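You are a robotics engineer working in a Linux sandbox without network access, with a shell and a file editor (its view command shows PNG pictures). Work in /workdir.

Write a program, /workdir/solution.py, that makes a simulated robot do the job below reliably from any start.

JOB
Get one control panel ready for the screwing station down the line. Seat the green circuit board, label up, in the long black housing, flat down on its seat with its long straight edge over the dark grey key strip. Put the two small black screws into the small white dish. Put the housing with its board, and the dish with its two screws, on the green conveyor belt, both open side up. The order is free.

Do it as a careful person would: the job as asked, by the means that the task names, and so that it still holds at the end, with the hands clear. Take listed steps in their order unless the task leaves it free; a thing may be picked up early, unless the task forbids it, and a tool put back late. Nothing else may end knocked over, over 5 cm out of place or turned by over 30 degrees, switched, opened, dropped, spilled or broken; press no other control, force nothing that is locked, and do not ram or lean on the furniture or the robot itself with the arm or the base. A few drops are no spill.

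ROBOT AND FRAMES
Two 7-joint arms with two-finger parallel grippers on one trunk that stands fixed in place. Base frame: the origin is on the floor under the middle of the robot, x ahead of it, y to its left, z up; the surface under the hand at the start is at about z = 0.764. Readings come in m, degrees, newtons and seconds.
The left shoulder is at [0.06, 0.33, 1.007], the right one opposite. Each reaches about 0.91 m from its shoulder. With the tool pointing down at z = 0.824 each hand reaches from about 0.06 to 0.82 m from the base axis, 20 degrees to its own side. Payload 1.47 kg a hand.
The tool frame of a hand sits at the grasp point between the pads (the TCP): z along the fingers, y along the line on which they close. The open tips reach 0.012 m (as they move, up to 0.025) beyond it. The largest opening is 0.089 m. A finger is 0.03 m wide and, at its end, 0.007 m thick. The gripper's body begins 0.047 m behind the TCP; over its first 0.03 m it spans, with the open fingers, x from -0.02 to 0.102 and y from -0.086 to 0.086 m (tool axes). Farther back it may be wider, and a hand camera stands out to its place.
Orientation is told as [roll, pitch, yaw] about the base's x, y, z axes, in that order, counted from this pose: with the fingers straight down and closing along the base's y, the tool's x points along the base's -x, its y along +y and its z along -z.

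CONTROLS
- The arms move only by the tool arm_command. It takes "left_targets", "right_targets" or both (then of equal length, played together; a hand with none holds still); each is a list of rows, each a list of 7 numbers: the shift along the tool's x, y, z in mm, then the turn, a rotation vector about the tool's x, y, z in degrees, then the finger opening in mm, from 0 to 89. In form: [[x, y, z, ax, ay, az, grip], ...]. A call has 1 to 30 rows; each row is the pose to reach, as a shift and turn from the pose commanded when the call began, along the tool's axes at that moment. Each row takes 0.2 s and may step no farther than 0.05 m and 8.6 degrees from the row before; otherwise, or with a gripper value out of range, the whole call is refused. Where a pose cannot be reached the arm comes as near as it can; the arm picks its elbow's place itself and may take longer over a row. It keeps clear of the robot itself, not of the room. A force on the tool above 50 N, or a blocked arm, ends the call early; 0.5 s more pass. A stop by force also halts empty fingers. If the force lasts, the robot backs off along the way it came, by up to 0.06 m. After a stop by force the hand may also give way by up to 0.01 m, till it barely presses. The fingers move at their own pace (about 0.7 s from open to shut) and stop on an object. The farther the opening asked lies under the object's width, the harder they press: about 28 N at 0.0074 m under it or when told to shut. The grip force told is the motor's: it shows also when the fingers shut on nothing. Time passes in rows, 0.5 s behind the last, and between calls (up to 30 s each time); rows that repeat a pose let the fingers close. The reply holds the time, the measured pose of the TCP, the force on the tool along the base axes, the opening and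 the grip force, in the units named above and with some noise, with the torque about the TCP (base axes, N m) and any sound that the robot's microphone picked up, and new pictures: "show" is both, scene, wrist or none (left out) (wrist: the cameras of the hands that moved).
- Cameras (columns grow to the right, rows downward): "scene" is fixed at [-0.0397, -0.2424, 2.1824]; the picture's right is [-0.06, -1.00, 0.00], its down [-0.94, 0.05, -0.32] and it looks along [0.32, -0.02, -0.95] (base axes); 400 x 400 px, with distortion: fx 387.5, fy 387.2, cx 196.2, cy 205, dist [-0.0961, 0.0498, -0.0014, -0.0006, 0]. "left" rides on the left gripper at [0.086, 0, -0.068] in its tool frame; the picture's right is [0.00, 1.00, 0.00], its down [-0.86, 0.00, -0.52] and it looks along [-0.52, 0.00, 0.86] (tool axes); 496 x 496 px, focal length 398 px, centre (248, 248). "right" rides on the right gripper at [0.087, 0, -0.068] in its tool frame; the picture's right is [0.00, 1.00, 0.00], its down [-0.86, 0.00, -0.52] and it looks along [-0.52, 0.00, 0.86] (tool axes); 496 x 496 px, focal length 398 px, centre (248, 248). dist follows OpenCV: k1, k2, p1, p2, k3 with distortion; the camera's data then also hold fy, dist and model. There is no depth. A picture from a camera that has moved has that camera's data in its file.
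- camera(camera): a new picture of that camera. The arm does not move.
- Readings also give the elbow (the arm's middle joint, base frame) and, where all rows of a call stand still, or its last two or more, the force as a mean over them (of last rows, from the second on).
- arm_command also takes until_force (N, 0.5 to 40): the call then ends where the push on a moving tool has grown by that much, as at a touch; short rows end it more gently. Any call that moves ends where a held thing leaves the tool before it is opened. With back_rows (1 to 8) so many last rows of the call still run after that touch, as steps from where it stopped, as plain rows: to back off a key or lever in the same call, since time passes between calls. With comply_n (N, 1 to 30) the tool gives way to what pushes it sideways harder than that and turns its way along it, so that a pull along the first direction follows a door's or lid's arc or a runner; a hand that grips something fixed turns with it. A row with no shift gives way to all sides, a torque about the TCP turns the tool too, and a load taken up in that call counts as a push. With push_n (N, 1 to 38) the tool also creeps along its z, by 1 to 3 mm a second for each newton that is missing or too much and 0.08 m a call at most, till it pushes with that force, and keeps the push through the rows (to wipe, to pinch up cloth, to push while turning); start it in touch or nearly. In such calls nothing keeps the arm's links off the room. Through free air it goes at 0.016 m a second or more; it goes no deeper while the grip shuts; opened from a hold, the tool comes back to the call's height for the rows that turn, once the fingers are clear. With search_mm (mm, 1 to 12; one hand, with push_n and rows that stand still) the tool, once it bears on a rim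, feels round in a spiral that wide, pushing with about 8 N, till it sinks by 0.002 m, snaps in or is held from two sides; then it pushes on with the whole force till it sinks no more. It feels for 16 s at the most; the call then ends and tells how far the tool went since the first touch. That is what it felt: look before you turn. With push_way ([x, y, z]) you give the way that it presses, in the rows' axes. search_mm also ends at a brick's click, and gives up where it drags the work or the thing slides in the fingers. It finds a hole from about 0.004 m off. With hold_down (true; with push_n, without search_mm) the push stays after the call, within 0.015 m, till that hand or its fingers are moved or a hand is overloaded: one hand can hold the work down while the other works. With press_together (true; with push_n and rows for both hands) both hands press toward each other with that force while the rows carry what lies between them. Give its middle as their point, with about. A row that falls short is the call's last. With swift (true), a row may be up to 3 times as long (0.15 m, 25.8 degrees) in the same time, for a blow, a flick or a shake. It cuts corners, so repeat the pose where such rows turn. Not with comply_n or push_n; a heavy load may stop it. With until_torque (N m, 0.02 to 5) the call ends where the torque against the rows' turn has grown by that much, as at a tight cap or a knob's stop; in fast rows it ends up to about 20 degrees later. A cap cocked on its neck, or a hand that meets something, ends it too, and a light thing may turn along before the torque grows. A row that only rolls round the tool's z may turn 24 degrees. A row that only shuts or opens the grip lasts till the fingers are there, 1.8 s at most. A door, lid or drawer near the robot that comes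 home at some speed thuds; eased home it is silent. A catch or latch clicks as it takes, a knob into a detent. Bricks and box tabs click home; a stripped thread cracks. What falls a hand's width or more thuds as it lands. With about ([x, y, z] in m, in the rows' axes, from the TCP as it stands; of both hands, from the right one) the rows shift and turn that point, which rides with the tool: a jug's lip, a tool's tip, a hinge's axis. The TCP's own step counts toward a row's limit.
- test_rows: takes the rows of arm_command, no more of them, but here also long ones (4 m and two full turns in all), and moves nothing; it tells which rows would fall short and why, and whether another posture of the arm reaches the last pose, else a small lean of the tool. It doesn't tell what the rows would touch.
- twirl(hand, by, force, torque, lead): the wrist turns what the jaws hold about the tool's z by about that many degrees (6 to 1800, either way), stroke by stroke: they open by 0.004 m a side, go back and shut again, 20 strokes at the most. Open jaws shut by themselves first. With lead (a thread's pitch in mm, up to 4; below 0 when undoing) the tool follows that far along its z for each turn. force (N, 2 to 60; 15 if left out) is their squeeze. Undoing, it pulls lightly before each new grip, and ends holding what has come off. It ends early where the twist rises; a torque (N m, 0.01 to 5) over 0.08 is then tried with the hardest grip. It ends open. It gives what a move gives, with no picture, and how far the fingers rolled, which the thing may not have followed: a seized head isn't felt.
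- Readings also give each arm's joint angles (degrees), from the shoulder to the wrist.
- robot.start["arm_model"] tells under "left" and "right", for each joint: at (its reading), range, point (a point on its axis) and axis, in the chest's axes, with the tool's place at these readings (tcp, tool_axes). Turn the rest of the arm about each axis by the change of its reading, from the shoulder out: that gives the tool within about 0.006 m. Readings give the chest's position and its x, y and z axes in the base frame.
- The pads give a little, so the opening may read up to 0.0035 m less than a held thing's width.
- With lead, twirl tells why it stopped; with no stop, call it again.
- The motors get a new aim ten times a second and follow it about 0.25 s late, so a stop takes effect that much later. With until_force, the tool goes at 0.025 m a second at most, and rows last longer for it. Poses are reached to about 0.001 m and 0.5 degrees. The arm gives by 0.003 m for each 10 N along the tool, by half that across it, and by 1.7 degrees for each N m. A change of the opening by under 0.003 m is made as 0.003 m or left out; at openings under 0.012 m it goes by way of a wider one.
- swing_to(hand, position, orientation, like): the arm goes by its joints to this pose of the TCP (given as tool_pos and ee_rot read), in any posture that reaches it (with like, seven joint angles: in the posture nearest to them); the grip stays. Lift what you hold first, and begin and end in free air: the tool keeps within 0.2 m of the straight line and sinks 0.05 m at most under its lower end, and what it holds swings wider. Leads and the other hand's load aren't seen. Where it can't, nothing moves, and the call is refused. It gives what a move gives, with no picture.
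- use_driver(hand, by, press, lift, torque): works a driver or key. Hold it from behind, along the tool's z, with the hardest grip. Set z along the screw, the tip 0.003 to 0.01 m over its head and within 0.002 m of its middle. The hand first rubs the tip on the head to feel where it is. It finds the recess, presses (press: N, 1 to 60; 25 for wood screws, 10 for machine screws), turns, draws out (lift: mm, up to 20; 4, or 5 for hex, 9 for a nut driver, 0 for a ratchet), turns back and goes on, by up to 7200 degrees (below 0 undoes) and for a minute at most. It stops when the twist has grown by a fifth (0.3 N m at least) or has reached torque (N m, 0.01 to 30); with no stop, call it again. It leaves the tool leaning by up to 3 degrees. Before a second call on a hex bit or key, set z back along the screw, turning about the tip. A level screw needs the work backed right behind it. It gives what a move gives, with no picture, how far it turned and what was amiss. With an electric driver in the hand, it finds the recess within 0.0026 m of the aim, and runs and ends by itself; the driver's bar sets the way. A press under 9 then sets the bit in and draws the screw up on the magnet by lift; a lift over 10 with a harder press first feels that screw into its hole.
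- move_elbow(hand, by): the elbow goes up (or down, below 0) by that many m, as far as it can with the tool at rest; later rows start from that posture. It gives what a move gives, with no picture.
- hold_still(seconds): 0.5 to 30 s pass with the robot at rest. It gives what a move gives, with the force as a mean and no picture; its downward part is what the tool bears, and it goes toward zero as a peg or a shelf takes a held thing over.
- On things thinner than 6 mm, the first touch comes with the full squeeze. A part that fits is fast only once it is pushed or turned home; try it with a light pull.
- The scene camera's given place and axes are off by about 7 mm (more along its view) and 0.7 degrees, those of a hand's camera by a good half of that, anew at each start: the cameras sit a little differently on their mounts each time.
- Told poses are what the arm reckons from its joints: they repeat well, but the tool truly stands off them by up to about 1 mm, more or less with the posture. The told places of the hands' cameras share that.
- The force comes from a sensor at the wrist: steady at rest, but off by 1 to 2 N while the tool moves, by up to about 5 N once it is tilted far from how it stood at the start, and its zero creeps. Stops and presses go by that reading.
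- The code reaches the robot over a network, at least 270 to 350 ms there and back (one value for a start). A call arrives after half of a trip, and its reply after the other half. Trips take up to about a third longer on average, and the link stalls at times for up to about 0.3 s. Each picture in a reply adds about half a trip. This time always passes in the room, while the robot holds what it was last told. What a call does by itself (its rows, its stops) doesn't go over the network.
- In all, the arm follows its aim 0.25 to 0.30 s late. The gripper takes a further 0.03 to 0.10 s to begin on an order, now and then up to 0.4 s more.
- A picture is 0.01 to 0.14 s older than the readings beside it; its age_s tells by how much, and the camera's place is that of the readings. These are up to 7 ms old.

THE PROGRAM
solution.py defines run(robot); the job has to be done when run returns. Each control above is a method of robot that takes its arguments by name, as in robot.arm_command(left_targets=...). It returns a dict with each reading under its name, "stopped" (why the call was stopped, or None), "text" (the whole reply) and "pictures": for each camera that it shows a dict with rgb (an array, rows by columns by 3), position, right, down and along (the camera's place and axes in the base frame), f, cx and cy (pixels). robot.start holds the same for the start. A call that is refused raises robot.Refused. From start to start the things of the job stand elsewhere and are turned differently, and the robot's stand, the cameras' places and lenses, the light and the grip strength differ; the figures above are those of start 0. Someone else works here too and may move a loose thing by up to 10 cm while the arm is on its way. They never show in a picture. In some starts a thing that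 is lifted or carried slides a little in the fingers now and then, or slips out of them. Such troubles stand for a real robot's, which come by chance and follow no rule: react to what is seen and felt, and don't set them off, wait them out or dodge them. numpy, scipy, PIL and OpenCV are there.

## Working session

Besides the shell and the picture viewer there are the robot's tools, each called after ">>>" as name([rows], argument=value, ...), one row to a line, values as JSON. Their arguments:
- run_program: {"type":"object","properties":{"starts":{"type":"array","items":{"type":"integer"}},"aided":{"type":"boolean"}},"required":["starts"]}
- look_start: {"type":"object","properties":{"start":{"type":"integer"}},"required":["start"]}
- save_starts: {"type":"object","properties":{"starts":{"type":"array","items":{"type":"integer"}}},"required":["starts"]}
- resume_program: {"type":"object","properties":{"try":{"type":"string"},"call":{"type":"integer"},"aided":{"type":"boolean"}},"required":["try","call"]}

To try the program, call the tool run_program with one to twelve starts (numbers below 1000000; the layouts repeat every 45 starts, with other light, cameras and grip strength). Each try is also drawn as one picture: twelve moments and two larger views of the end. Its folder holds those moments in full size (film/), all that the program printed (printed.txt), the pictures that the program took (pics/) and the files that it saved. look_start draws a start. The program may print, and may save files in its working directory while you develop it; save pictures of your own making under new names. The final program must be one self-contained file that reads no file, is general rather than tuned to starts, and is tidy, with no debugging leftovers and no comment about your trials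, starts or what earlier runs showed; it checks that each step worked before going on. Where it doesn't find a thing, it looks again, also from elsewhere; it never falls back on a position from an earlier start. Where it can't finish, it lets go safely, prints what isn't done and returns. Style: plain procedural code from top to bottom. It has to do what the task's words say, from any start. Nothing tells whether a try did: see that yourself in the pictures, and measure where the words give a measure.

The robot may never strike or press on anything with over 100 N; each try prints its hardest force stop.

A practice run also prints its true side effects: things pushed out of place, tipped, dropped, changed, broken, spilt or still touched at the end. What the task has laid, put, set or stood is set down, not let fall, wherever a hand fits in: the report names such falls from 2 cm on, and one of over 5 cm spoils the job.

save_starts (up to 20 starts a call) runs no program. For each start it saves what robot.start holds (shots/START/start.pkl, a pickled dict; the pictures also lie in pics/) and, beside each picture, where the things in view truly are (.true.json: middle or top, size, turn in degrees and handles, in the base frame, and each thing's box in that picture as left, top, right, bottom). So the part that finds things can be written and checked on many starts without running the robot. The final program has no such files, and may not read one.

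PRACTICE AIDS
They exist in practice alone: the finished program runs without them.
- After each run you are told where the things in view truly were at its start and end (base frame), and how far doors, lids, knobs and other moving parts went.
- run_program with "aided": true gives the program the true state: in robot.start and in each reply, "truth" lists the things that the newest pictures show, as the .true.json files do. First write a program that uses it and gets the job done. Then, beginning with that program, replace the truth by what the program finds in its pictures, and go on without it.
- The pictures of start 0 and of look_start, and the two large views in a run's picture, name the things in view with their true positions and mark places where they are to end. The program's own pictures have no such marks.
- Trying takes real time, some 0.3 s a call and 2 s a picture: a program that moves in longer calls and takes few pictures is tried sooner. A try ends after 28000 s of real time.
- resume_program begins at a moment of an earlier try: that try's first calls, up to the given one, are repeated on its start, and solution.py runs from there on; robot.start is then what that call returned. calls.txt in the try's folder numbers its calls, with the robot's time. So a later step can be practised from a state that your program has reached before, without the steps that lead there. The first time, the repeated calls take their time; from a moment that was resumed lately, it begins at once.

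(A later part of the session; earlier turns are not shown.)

View /workdir/view/a.png

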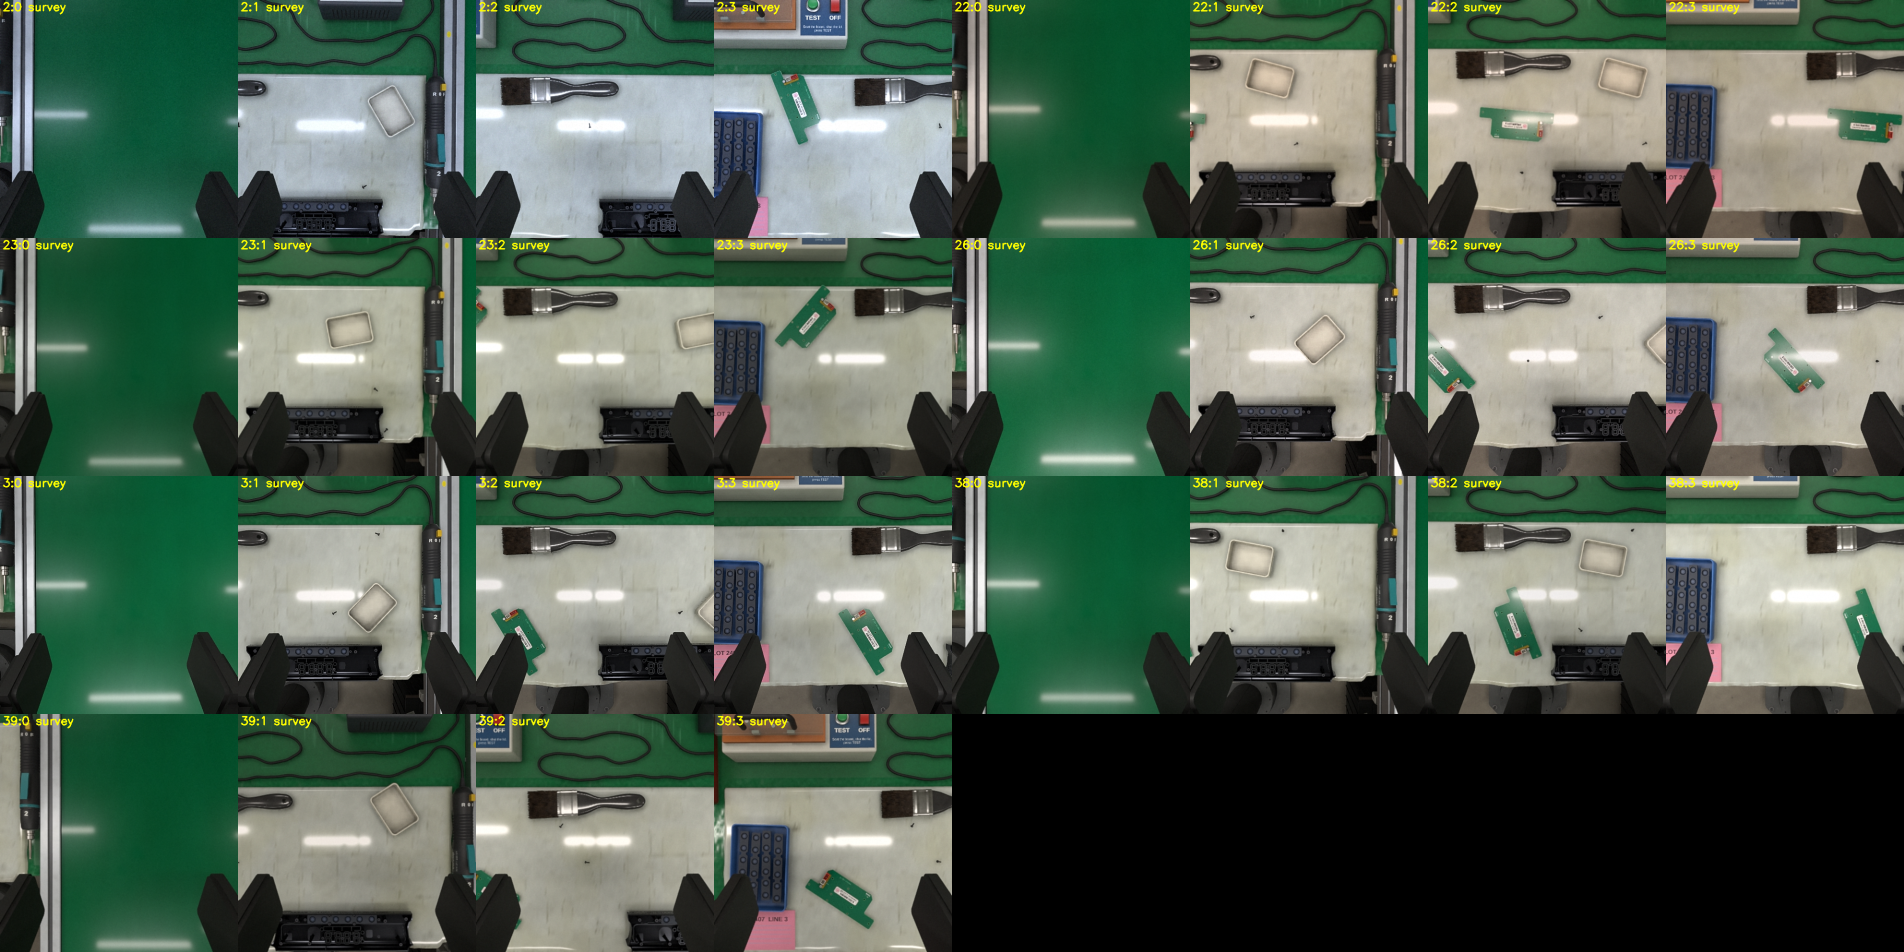

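View /workdir/view/b.png

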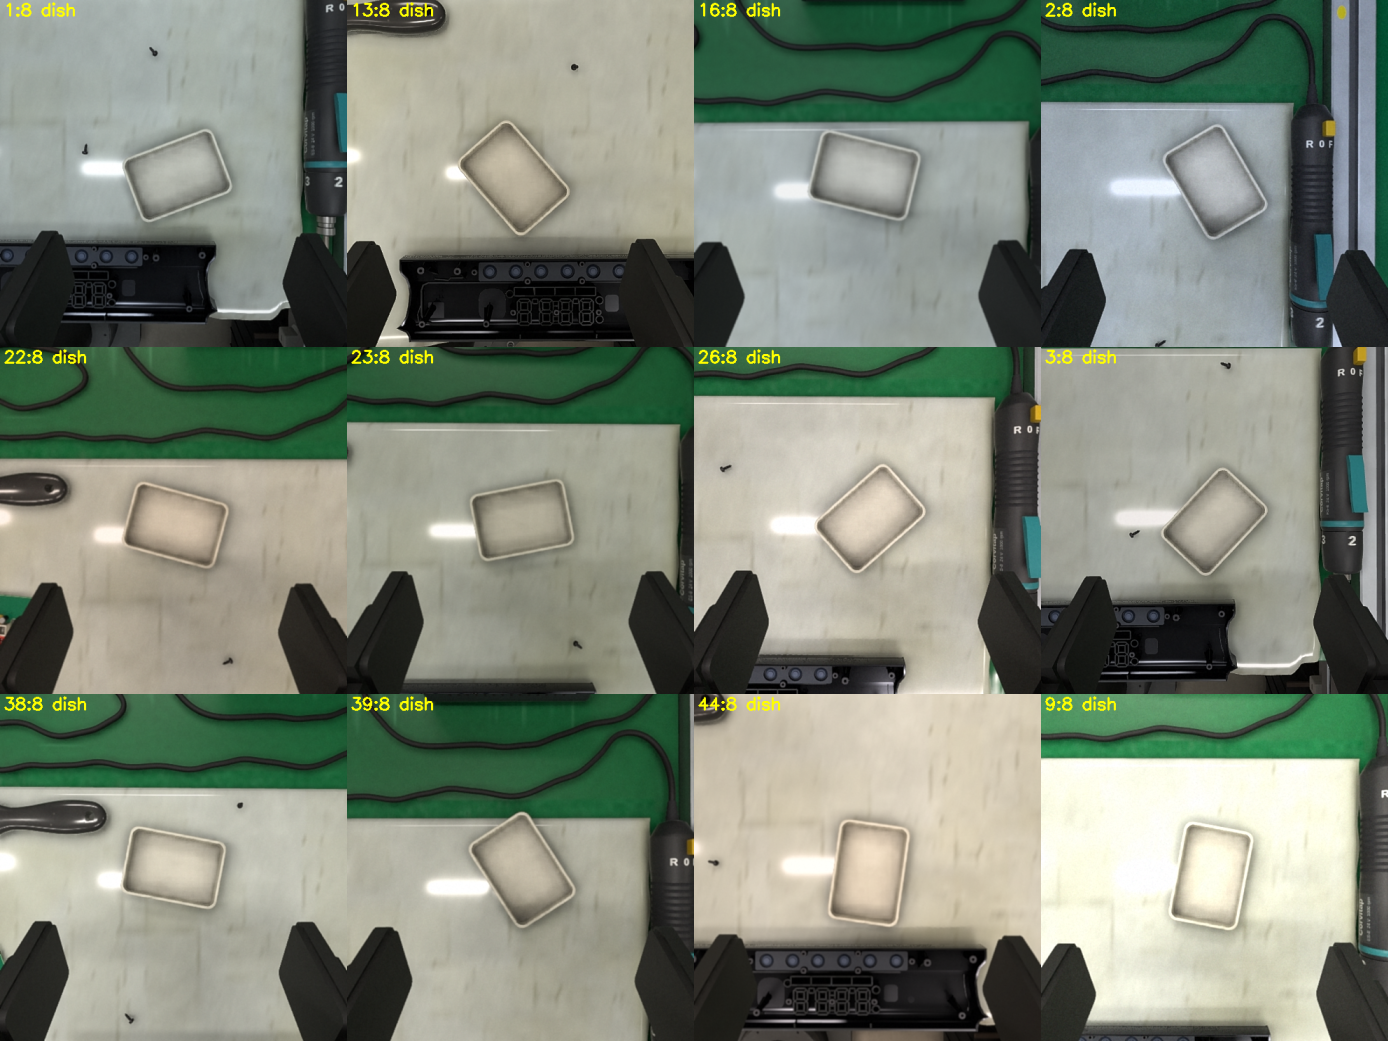

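```bash
cd /workdir; ls; ls dev runs view | head -120; cat dev/lib0.py; cat dev/e4.py; cat dev/geo.py
```

```text
dev
pics
runs
shots
solution.py
start0
view
dev:
e1.py
e2.py
e3.py
e4.py
geo.py
lib0.py
mont.py
showlog.py
showtag.py
tab.py
tab2.py
tri1.pkl
tri1.py
tri2.pkl
tri2.py
tri3.py

runs:
004_start0
005_start0
006_start0
007_start1
007_start13
007_start16
007_start2
007_start22
007_start23
007_start26
007_start3
007_start38
007_start39
007_start44
007_start9

view:
a.png
b.png
c.png
d.png
import numpy as np, cv2, pickle
from scipy.spatial.transform import Rotation as Rot
R0=np.diag([-1.,1.,-1.])
S={}
def rpy(r,p,y): return Rot.from_euler('xyz',[r,p,y],degrees=True).as_matrix()@R0
def to_rpy(R): return Rot.from_matrix(R@R0.T).as_euler('xyz',degrees=True)
def init(robot):
    S['robot']=robot; S['r']=robot.start; S['grip']={'left':89,'right':89}; S['log']=[]
def pose(h):
    r=S['r']; return np.array(r[h+'_tool_pos']), rpy(*r[h+'_ee_rot'])
def note(r):
    S['r']=r
    return r
def move(h,p,R=None,grip=None,step=0.04,turn=7.5,hold=0,**kw):
    robot=S['robot']
    if grip is not None: S['grip'][h]=grip
    g=S['grip'][h]
    while True:
        p0,Ra=pose(h)
        if R is None: R=Ra
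        d=Ra.T@(np.array(p)-p0); w=np.degrees(Rot.from_matrix(Ra.T@R).as_rotvec())
        n=int(max(1,np.ceil(np.linalg.norm(d)/step),np.ceil(np.linalg.norm(w)/turn)))
        m=min(n,30-hold)
        rows=[[*(d*1000*k/n),*(w*k/n),g] for k in range(1,m+1)]
        if m==n: rows+= [rows[-1]]*hold
        rows=[[float(v) for v in r] for r in rows]
        r=note(robot.arm_command(**{h+'_targets':rows},**kw))
        if m==n or r['stopped']: return r
def snap(h,tag=''):
    r=S['robot'].camera(camera=h)
    pic=r['pictures'][h]
    S['log'].append((tag,h,pic,{k:v for k,v in r.items() if k!='pictures'},pose(h) if h!='scene' else None))
    return pic
def dump(): pickle.dump(S['log'],open('log.pkl','wb'))
CAM=np.array([0.086,0,-0.068]); ALONG=np.array([-0.517,0,0.856])
def look_pose(target,dist,az,tilt):
    # camera looks at target from dist; tilt from vertical (0 = straight down), az = heading
    R=rpy(0,31.1-tilt,az)
    c=np.array(target)-R@ALONG*dist
    return c-R@CAM,R
def truth(r,name):
    return [t for t in r['truth'] if t['name']==name and 'centre' in t]
SH={'right':np.array([0.06,-0.33]),'left':np.array([0.06,0.33])}
def swing(h,p,R):
    az=np.degrees(np.arctan2(*(np.array(p[:2])-SH[h])[::-1])); o=to_rpy(R)
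    j7=(180+az-o[2]+180)%360-180
    like=[az,0,0,120,0,60,j7] if h=='right' else [-az,0,0,120,0,60,-j7]
    try:
        return note(S['robot'].swing_to(hand=h,position=[float(v) for v in p],orientation=[float(v) for v in o],like=[float(v) for v in like]))
    except S['robot'].Refused as e:
        print('refused',p,o,e)
def run(robot):
    init(robot)
    seen={}
    def shot(tag):
        snap('right',tag)
        r=S['log'][-1][3]
        for t in r['truth']:
            if 'centre' in t: seen.setdefault(t['name'],{})[tuple(t['centre'])]=t
        print(tag,S['r']['right_joint angles'])
    swing('left',[0.33,0.42,1.06],rpy(0,0,90))
    for x,y in ((0.42,-0.70),(0.55,-0.33),(0.55,-0.11),(0.55,0.11)):
        swing('right',*look_pose([x,y,0.76],0.38,180,0)); shot('survey')
    g=lambda n:list(seen.get(n,{}).values())
    H=np.array(g('panel housing')[0]['centre']); B=np.array(g('circuit board')[0]['centre']); D=g('screw dish')[0]
    screws=g('small black screw')
    swing('right',*look_pose(B,0.26,200,10)); shot('board')
    for az,tilt,d in ((180,0,0.25),(100,15,0.25),(250,35,0.25)):
        swing('right',*look_pose(H,d,az,tilt)); shot('housing')
    swing('right',*look_pose(D['centre'],0.25,180,0)); shot('dish')
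    y=D['yaw']%180+90
    move('right',[*D['centre'][:2],0.84],rpy(0,0,y),hold=1); shot('dish_hover')
    for s in screws[:2]:
        p,R=pose('right'); move('right',[*p[:2],0.88],grip=18)
        move('right',[*s['centre'][:2],0.86],rpy(0,0,180))
        move('right',[*s['centre'][:2],0.82],rpy(0,0,180),hold=1); shot('screw')
    dump()
import numpy as np, cv2, pickle
from scipy.spatial.transform import Rotation as Rot
from scipy.optimize import least_squares
def cam(pic,corr=np.zeros(6)):
    A=np.stack([pic['right'],pic['down'],pic['along']],1)
    u,_,v=np.linalg.svd(A); A=u@v
    return np.array(pic['position'])+A@corr[:3], A@Rot.from_rotvec(corr[3:]).as_matrix()
def proj(pic,P,corr=np.zeros(6)):
    c,A=cam(pic,corr); q=(np.asarray(P)-c)@A
    return q[...,:2]/q[...,2:]*pic['f']+[pic['cx']-.5,pic['cy']-.5]
def unproj(pic,uv,z,corr=np.zeros(6)):
    c,A=cam(pic,corr); uv=np.asarray(uv,float)
    d=np.concatenate([(uv-[pic['cx']-.5,pic['cy']-.5])/pic['f'],np.ones(uv.shape[:-1]+(1,))],-1)@A.T
    return c+d*((z-c[2])/d[...,2])[...,None]
def ortho(pic,img,ctr,half,res,corr=np.zeros(6),yaw=0):
    hx,hy=half if hasattr(half,'__len__') else (half,half)
    a=np.arange(-round(hx/res),round(hx/res)+1)*res; b=np.arange(-round(hy/res),round(hy/res)+1)*res
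    X,Y=np.meshgrid(a,b,indexing='ij'); c,s=np.cos(np.radians(yaw)),np.sin(np.radians(yaw))
    P=np.stack([ctr[0]+c*X-s*Y,ctr[1]+s*X+c*Y,np.full_like(X,ctr[2])],-1)
    uv=proj(pic,P,corr).astype(np.float32)
    return cv2.remap(img,uv[...,0],uv[...,1],cv2.INTER_CUBIC)
def ringt(ri,ro,rt,res):
    n=round(rt/res); a=np.arange(-n,n+1)*res; r=np.hypot(*np.meshgrid(a,a))
    t=((r>ri)&(r<ro)).astype(np.float32); return cv2.GaussianBlur(t,(0,0),0.0003/res)
def findring(pic,P,T,search,res,corr):
    g=cv2.cvtColor(pic['rgb'],cv2.COLOR_RGB2GRAY).astype(np.float32)
    n=T.shape[0]//2
    o=ortho(pic,g,P,search+n*res,res,corr)
    m=cv2.matchTemplate(o,T,cv2.TM_CCOEFF_NORMED); i,j=np.unravel_index(m.argmax(),m.shape); k=m.shape[0]//2
    Q=np.array(P)+[(i-k)*res,(j-k)*res,0]
    return proj(pic,Q,corr),m.max()
```

```bash
cd /workdir; cat dev/showlog.py dev/showtag.py dev/tab2.py dev/mont.py; python dev/showtag.py 'runs/007_start*/log.pkl' '[2]' 4 0.75 view/a.png; python dev/showlog.py runs/005_start0 "range(16,28)" 4 0.75 view/b.png
```

```text
import sys,pickle; sys.path.insert(0,'dev')
from mont import *
L=pickle.load(open(sys.argv[1]+'/log.pkl','rb'))
idx=eval(sys.argv[2]); cols=int(sys.argv[3]); sc=float(sys.argv[4])
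ims=[]
for i in idx:
    if i<len(L):
        im=L[i][2]['rgb'][...,::-1].copy(); cv2.putText(im,f'{i} {L[i][0]}',(5,18),0,0.6,(0,255,255),2); ims.append(im)
mont(ims,sys.argv[5] if len(sys.argv)>5 else 'view/a.png',cols,sc); print(len(L))
import sys,pickle,glob; sys.path.insert(0,'dev')
from mont import *
ims=[]
for d in sorted(glob.glob(sys.argv[1])):
    L=pickle.load(open(d+'/log.pkl','rb'))
    for i in eval(sys.argv[2]):
        if i<len(L):
            im=L[i][2]['rgb'][...,::-1].copy(); cv2.putText(im,f"{d.split('start')[-1]}:{i} {L[i][0]}",(5,22),0,0.8,(0,255,255),2); ims.append(im)
mont(ims,sys.argv[5] if len(sys.argv)>5 else 'view/a.png',int(sys.argv[3]),float(sys.argv[4]))
import json,pickle,numpy as np
def things(s):
    T={}
    for c in ('scene','left','right'):
        for t in json.load(open(f'shots/{s}/pics/000_{c}.true.json'))['things']:
            if 'centre' in t: T[(t['name'],tuple(t['centre']))]=t
    return list(T.values())
def dbox(p,t):
    a=np.radians(t['yaw']); d=np.array(p[:2])-t['centre'][:2]
    q=np.abs([d@[np.cos(a),np.sin(a)],d@[-np.sin(a),np.cos(a)]])-np.array(t['size'][:2])/2
    return np.linalg.norm(np.maximum(q,0))+min(q.max(),0)
def perim(t):
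    a=np.radians(t['yaw']); R=np.array([[np.cos(a),-np.sin(a)],[np.sin(a),np.cos(a)]]); h=np.array(t['size'][:2])/2
    u=np.linspace(-1,1,30)
    P=np.concatenate([np.c_[u,u*0+1],np.c_[u,u*0-1],np.c_[u*0+1,u],np.c_[u*0-1,u]])*h
    return P@R.T+t['centre'][:2]
if __name__=='__main__':
  for s in range(45):
    T=things(s); g=lambda n:[t for t in T if t['name']==n]
    H=g('panel housing')[0];D=g('screw dish')[0];B=g('circuit board')[0]
    br=dict(centre=np.array(H['centre'])+[.242,.209,0],yaw=92,size=[.22,.051]); dr=dict(centre=np.array(H['centre'])+[.15,-.229,0],yaw=0,size=[.26,.036])
    o=f'{s:2d} '
    for t in g('small black screw'):
        p=t['centre']; o+=f"s({p[0]-H['centre'][0]:.3f},{p[1]-H['centre'][1]:.3f}) t{t['tilt']} r{np.hypot(p[0]-.06,p[1]+.33):.2f} "+' '.join(f'{n}{dbox(p,x)*1000:.0f}' for n,x in (('H',H),('D',D),('B',B),('br',br),('dr',dr)) if dbox(p,x)<0.04)+' | '
    o+=' D:'+' '.join(f'{n}{min(dbox(p,x) for p in perim(D))*1000:.0f}' for n,x in (('H',H),('B',B),('br',br),('dr',dr)) if min(dbox(p,x) for p in perim(D))<0.04)
    o+=' B:'+' '.join(f'{n}{min(dbox(p,x) for p in perim(B))*1000:.0f}' for n,x in (('H',H),('br',br)) if min(dbox(p,x) for p in perim(B))<0.04)
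    a=np.radians(B['yaw']); c=np.array(B['centre'][:2])+0.05*np.array([np.cos(a),np.sin(a)])
    o+=f"  conn r{np.hypot(c[0]-.06,c[1]+.33):.2f} l{np.hypot(c[0]-.06,c[1]-.33):.2f} tilt{B['tilt']}"
    print(o)
import cv2, numpy as np, sys
def mont(files, out, cols=3, scale=1.0):
    ims=[cv2.imread(f) if isinstance(f,str) else f for f in files]
    ims=[cv2.resize(i,None,fx=scale,fy=scale,interpolation=cv2.INTER_CUBIC if scale>1 else cv2.INTER_AREA) for i in ims]
    h=max(i.shape[0] for i in ims); w=max(i.shape[1] for i in ims)
    rows=(len(ims)+cols-1)//cols
    M=np.zeros((rows*h,cols*w,3),np.uint8)
    for k,i in enumerate(ims):
        M[(k//cols)*h:(k//cols)*h+i.shape[0],(k%cols)*w:(k%cols)*w+i.shape[1]]=i
    cv2.imwrite(out,M)
if __name__=='__main__':
    mont(sys.argv[4:],sys.argv[1],int(sys.argv[2]),float(sys.argv[3]))
43Traceback (most recent call last):
  File "/workdir/dev/showtag.py", line 5, in <module>
    L=pickle.load(open(d+'/log.pkl','rb'))
                  ~~~~^^^^^^^^^^^^^^^^^^^
NotADirectoryError: [Errno 20] Not a directory: 'runs/007_start1/log.pkl/log.pkl'
```

```bash
cd /workdir; python dev/showtag.py 'runs/007_start*' '[2]' 4 0.75 view/a.png
```

```text
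(no output)
```

View /workdir/view/a.png

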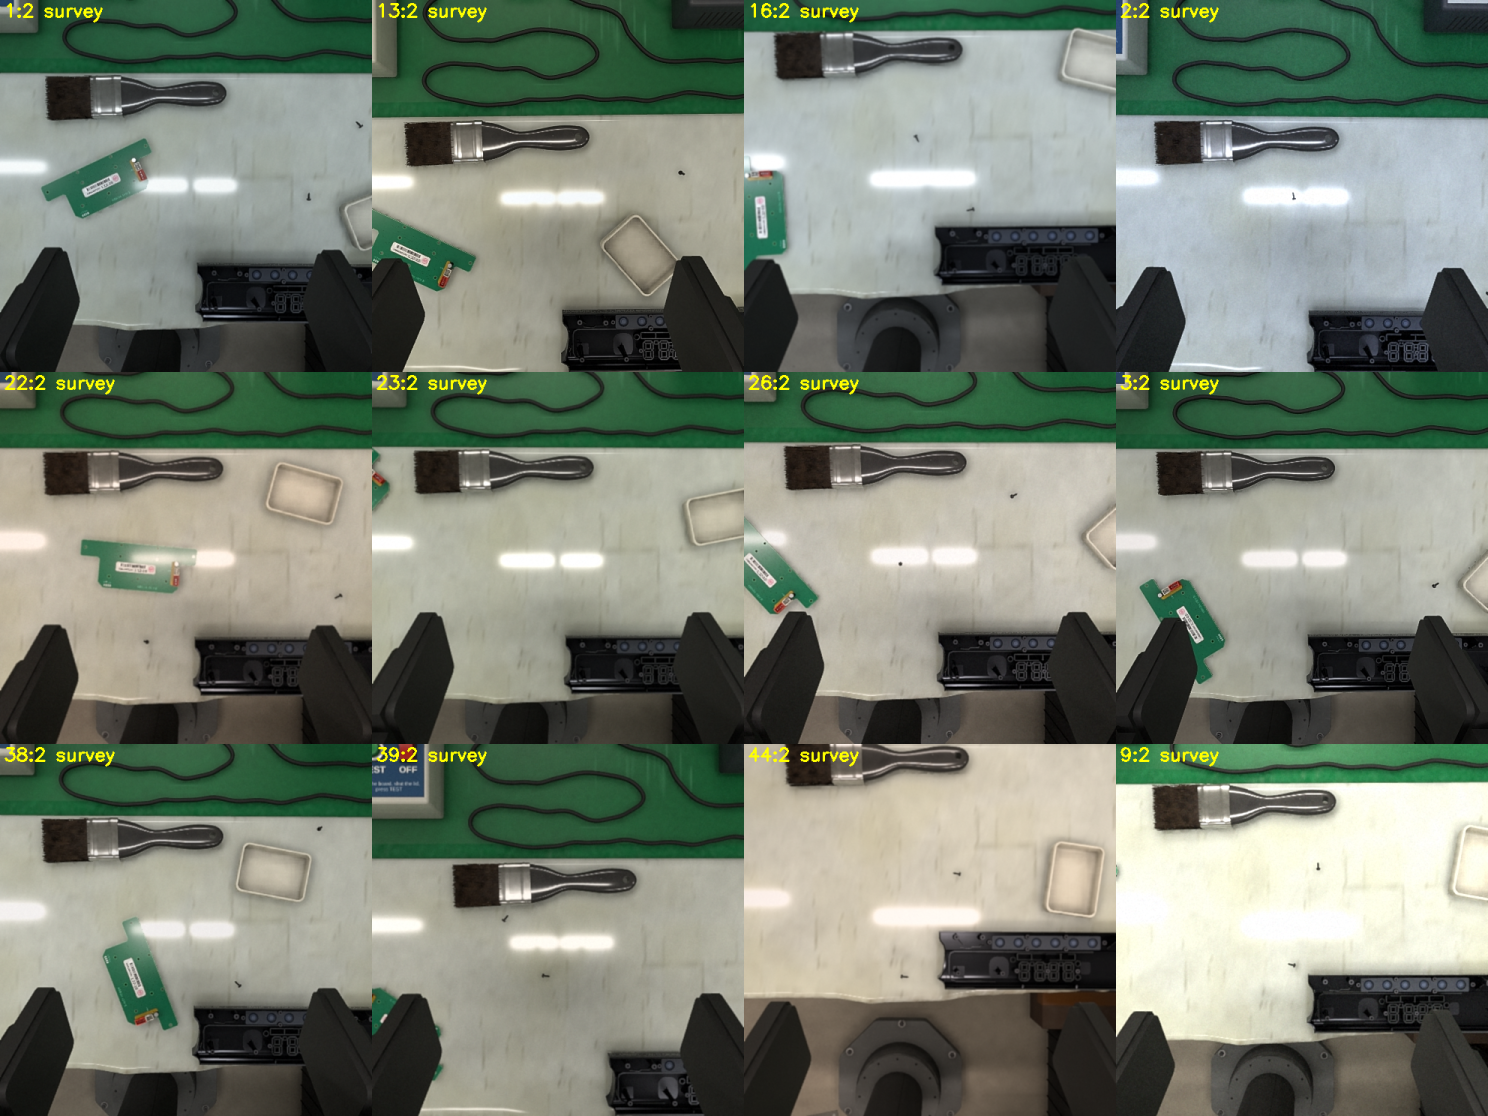

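View /workdir/view/b.png

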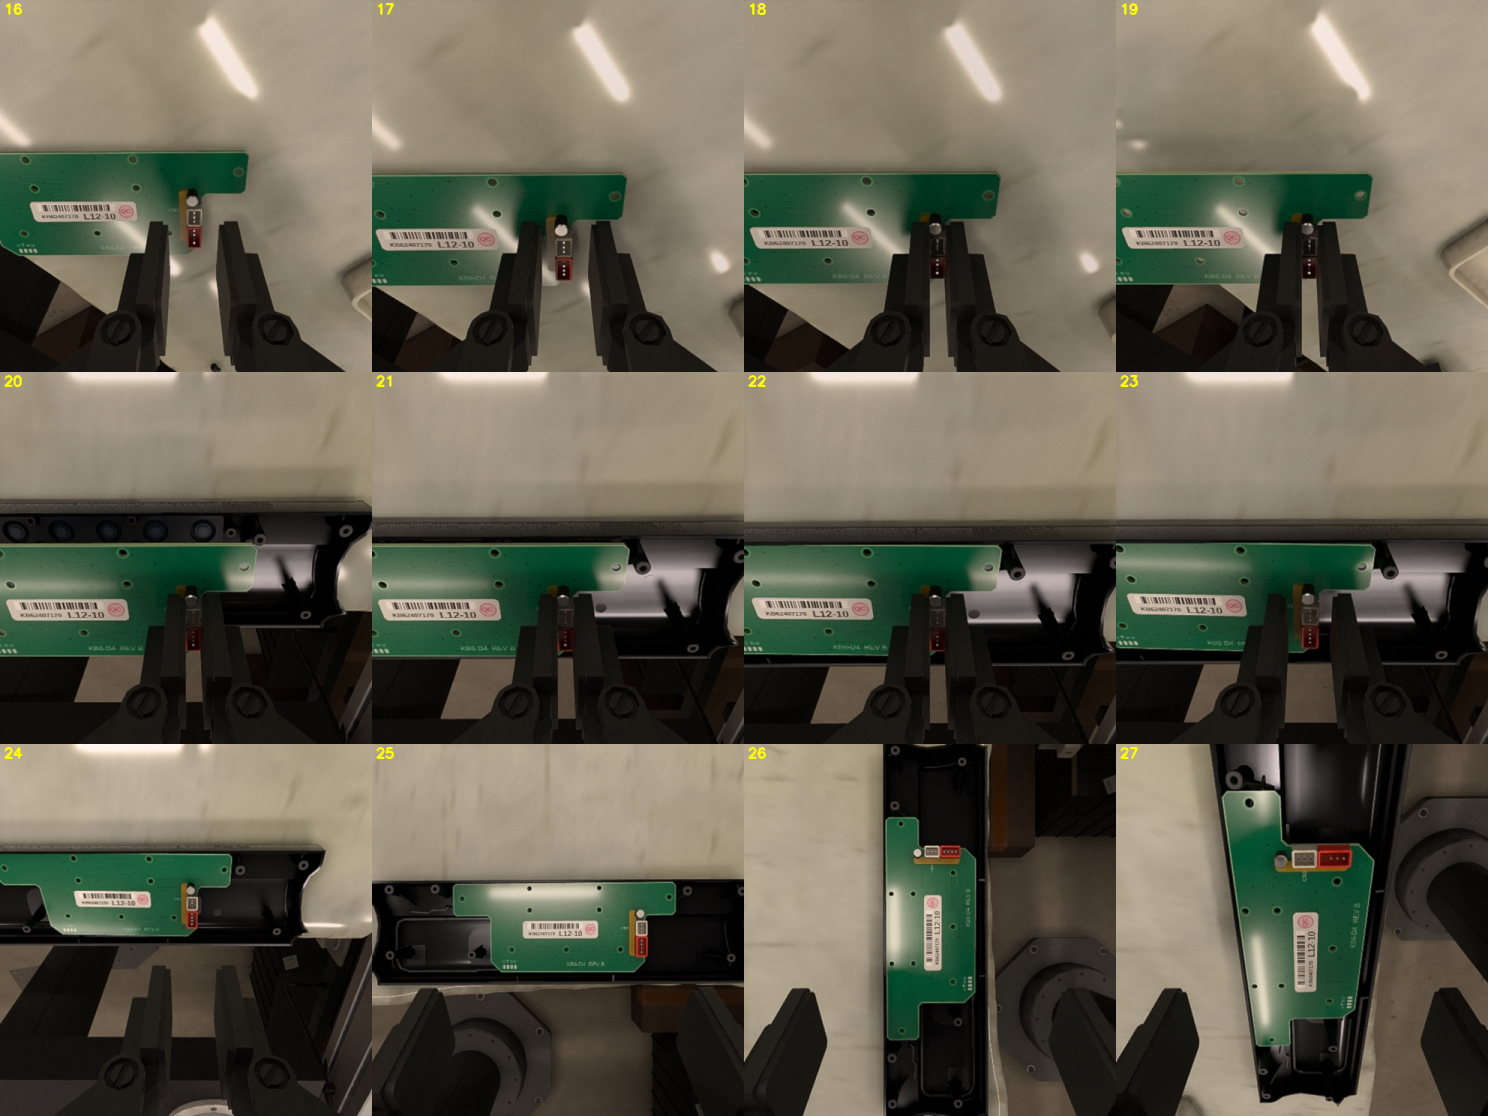

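```bash
cd /workdir; cat dev/e3.py | head -80; python - <<'E'
import pickle
L=pickle.load(open('runs/005_start0/log.pkl','rb'))
for t in L[24][3]['truth']: print(t)
print(L[22][3]['text'])
E
```

```text
import time
def run(robot):
    init(robot)
    t=time.time()
    r=note(robot.swing_to(hand='left',position=[0.33,0.42,1.06],orientation=[0,0,90])); print(r['left_tool_pos'],r['left_ee_rot'],r['left_joint angles'],r['time'])
    p=np.array([0.416,-0.30,0.93]); R=rpy(0,0,180)
    r=note(robot.swing_to(hand='right',position=list(p),orientation=[0,0,180],like=[5,0,0,130,0,50,5])); print(r['text'])
    cmd=[p.copy(),R]
    def rel(d,yaw=0,n=1,hold=0,**kw):
        d=np.array(d,float)
        w=cmd[1].T@np.array([0,0,yaw])
        rows=[[*(cmd[1].T@d*k/n),*(w*k/n),20] for k in range(1,n+1)]
        rows+=[rows[-1]]*hold
        r=note(robot.arm_command(right_targets=[[float(v) for v in x] for x in rows],**kw))
        cmd[0]=cmd[0]+d/1000; cmd[1]=Rot.from_euler('z',yaw,degrees=True).as_matrix()@cmd[1]
        p,R=pose('right')
        print(d,yaw,'err',((p-cmd[0])*1000).round(1),np.degrees(Rot.from_matrix(R@cmd[1].T).as_rotvec()).round(1),r['right_joint angles'],r['stopped'])
    rel([0,0,-60],n=3); rel([0,0,-20]); rel([0,0,-10]); rel([0,0,-10]);rel([0,0,0],hold=3)
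    for d in ([0,.5,0],[0,.5,0],[0,.5,0],[0,-.5,0],[0,-.5,0],[0,-.5,0],[0,-.5,0],[.5,0,0],[.5,0,0],[.5,0,0],[-.5,0,0],[-.5,0,0],[-.5,0,0],[0,0,-3],[0,0,-3],[0,0,-3],[0,0,10],[0,1,0],[0,0,-5],[0,0,-5],[0,0,10],[1,0,0],[0,0,-5],[0,0,-5]):
        rel(d)
    for y in (.3,.3,.3,-.3,-.3,-.3): rel([0,0,0],y)
    for k in range(3):
        rel([0,0,15]); rel([0,0,-15],n=8); 
    rel([0,0,15]); rel([0,0,-15],n=8,until_force=3)
    rel([0,0,100],n=3)
    for (p,o) in [([0.6,0.1,0.79],[0,0,200]),([0.62,0.14,0.79],[0,0,200]),([0.66,0.2,0.79],[0,0,200]),([0.45,0.1,0.79],[0,0,45])]:
        d=cmd[1].T@(np.array(p)-cmd[0])*1000; w=cmd[1].T@np.array([0,0,o[2]-180])
        r=robot.test_rows(right_targets=[[*map(float,d),*map(float,w),20]]); print(r)
    print(time.time()-t)
{'name': 'circuit board', 'centre': [0.422, -0.25, 0.779], 'size': [0.148, 0.059, 0.011], 'yaw': -90.0, 'tilt': 3, 'foot_top_z': [0.77, 0.788]}
{'name': 'board seat', 'top': [0.421, -0.248, 0.772], 'size': [0.15, 0.062], 'yaw': -90.0}
{'name': 'small black screw', 'centre': [0.394, -0.05, 0.762], 'size': [0.006, 0.006, 0.01], 'yaw': -177.0, 'tilt': 79, 'foot_top_z': [0.757, 0.766]}
{'name': 'screw dish', 'top': [0.537, -0.048, 0.762], 'size': [0.073, 0.048], 'yaw': 100.0}
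{'name': 'small black screw', 'centre': [0.628, -0.217, 0.762], 'size': [0.006, 0.006, 0.01], 'yaw': 146.0, 'tilt': 79, 'foot_top_z': [0.757, 0.766]}
{'name': 'panel housing', 'centre': [0.419, -0.249, 0.775], 'size': [0.264, 0.07, 0.03], 'yaw': -90.0, 'tilt': 0, 'foot_top_z': [0.76, 0.79]}
{'name': 'conveyor belt', 'centre': [0.285, -0.786, 0.728], 'size': [0.5, 3.19, 0.072], 'yaw': -90.0, 'tilt': 0, 'foot_top_z': [0.692, 0.764]}
{'name': 'screw dish', 'centre': [0.537, -0.048, 0.769], 'size': [0.085, 0.06, 0.018], 'yaw': 100.0, 'tilt': 0, 'foot_top_z': [0.76, 0.778]}
{'name': 'silicone key strip', 'centre': [0.44, -0.249, 0.767], 'size': [0.131, 0.016, 0.009], 'yaw': -90.0, 'tilt': 0, 'foot_top_z': [0.762, 0.771]}
{'name': 'torque ring', 'centre': [0.499, -0.478, 0.771], 'handles': [[0.498, -0.478, 0.771]], 'moves': 'turns', 'axis': [1.0, 0.0, 0.0], 'pivot': [0.498, -0.478, 0.771], 'now': -0.0, 'shut_open': [-90.0, 90.0]}
{'name': 'electric screwdriver', 'centre': [0.593, -0.478, 0.771], 'size': [0.036, 0.036, 0.228], 'yaw': -90.0, 'tilt': 90, 'foot_top_z': [0.752, 0.79]}
{'name': 'lot card', 'centre': [0.416, 0.3, 0.761], 'size': [0.127, 0.076, 0.002], 'yaw': -90.0, 'tilt': 0, 'foot_top_z': [0.76, 0.762]}
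{'name': 'silicone key strip', 'centre': [0.539, 0.311, 0.768], 'size': [0.131, 0.016, 0.009], 'yaw': -3.0, 'tilt': 0, 'foot_top_z': [0.764, 0.773]}
{'name': 'silicone key strip', 'centre': [0.543, 0.333, 0.768], 'size': [0.131, 0.016, 0.009], 'yaw': -3.0, 'tilt': 0, 'foot_top_z': [0.764, 0.773]}
{'name': 'silicone key strip', 'centre': [0.543, 0.289, 0.768], 'size': [0.131, 0.016, 0.009], 'yaw': -1.0, 'tilt': 0, 'foot_top_z': [0.764, 0.773]}
{'name': 'key strip tray', 'centre': [0.54, 0.3, 0.771], 'size': [0.105, 0.16, 0.022], 'yaw': -92.0, 'tilt': 0, 'foot_top_z': [0.76, 0.782]}
taken
```

```bash
cd /workdir; python dev/showtag.py 'runs/007_start*' '[0]' 4 0.75 view/a.png; python dev/showtag.py 'runs/007_start[239]' '[1,3,5,6,7,8,9,10]' 6 0.6 view/b.png; python - <<'E'
import sys; sys.path.insert(0,'dev')
import json,glob
names={}
for c in ('scene','left','right'):
    for t in json.load(open(f'shots/0/pics/000_{c}.true.json'))['things']:
        if 'centre' in t: names[(t['name'],tuple(t['centre']))]=t
for t in names.values(): print(t['name'],t['centre'],t.get('size'),t.get('yaw'),t.get('foot_top_z'))
E
```

```text
circuit board [0.426, 0.106, 0.765] [0.148, 0.059, 0.011] -37.0 [0.76, 0.771]
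small black screw [0.394, -0.05, 0.762] [0.006, 0.006, 0.01] -177.0 [0.757, 0.766]
small black screw [0.534, -0.23, 0.762] [0.006, 0.006, 0.01] 147.0 [0.757, 0.766]
panel housing [0.419, -0.249, 0.775] [0.264, 0.07, 0.03] -90.0 [0.76, 0.79]
conveyor belt [0.285, -0.786, 0.728] [0.5, 3.19, 0.072] -90.0 [0.692, 0.764]
screw dish [0.537, -0.048, 0.769] [0.085, 0.06, 0.018] 100.0 [0.76, 0.778]
broad dust brush [0.661, -0.04, 0.768] [0.22, 0.051, 0.017] 92.0 [0.76, 0.777]
screwdriver bit [0.466, -0.478, 0.771] None None None
torque ring [0.499, -0.478, 0.771] None None None
screwdriver trigger [0.558, -0.48, 0.795] None None None
silicone key strip [0.44, -0.249, 0.767] [0.131, 0.016, 0.009] -90.0 [0.762, 0.771]
electric screwdriver [0.593, -0.478, 0.771] [0.036, 0.036, 0.228] -90.0 [0.752, 0.79]
silicone key strip [0.537, 0.267, 0.768] [0.131, 0.016, 0.009] -2.0 [0.764, 0.773]
silicone key strip [0.543, 0.289, 0.768] [0.131, 0.016, 0.009] -1.0 [0.764, 0.773]
```

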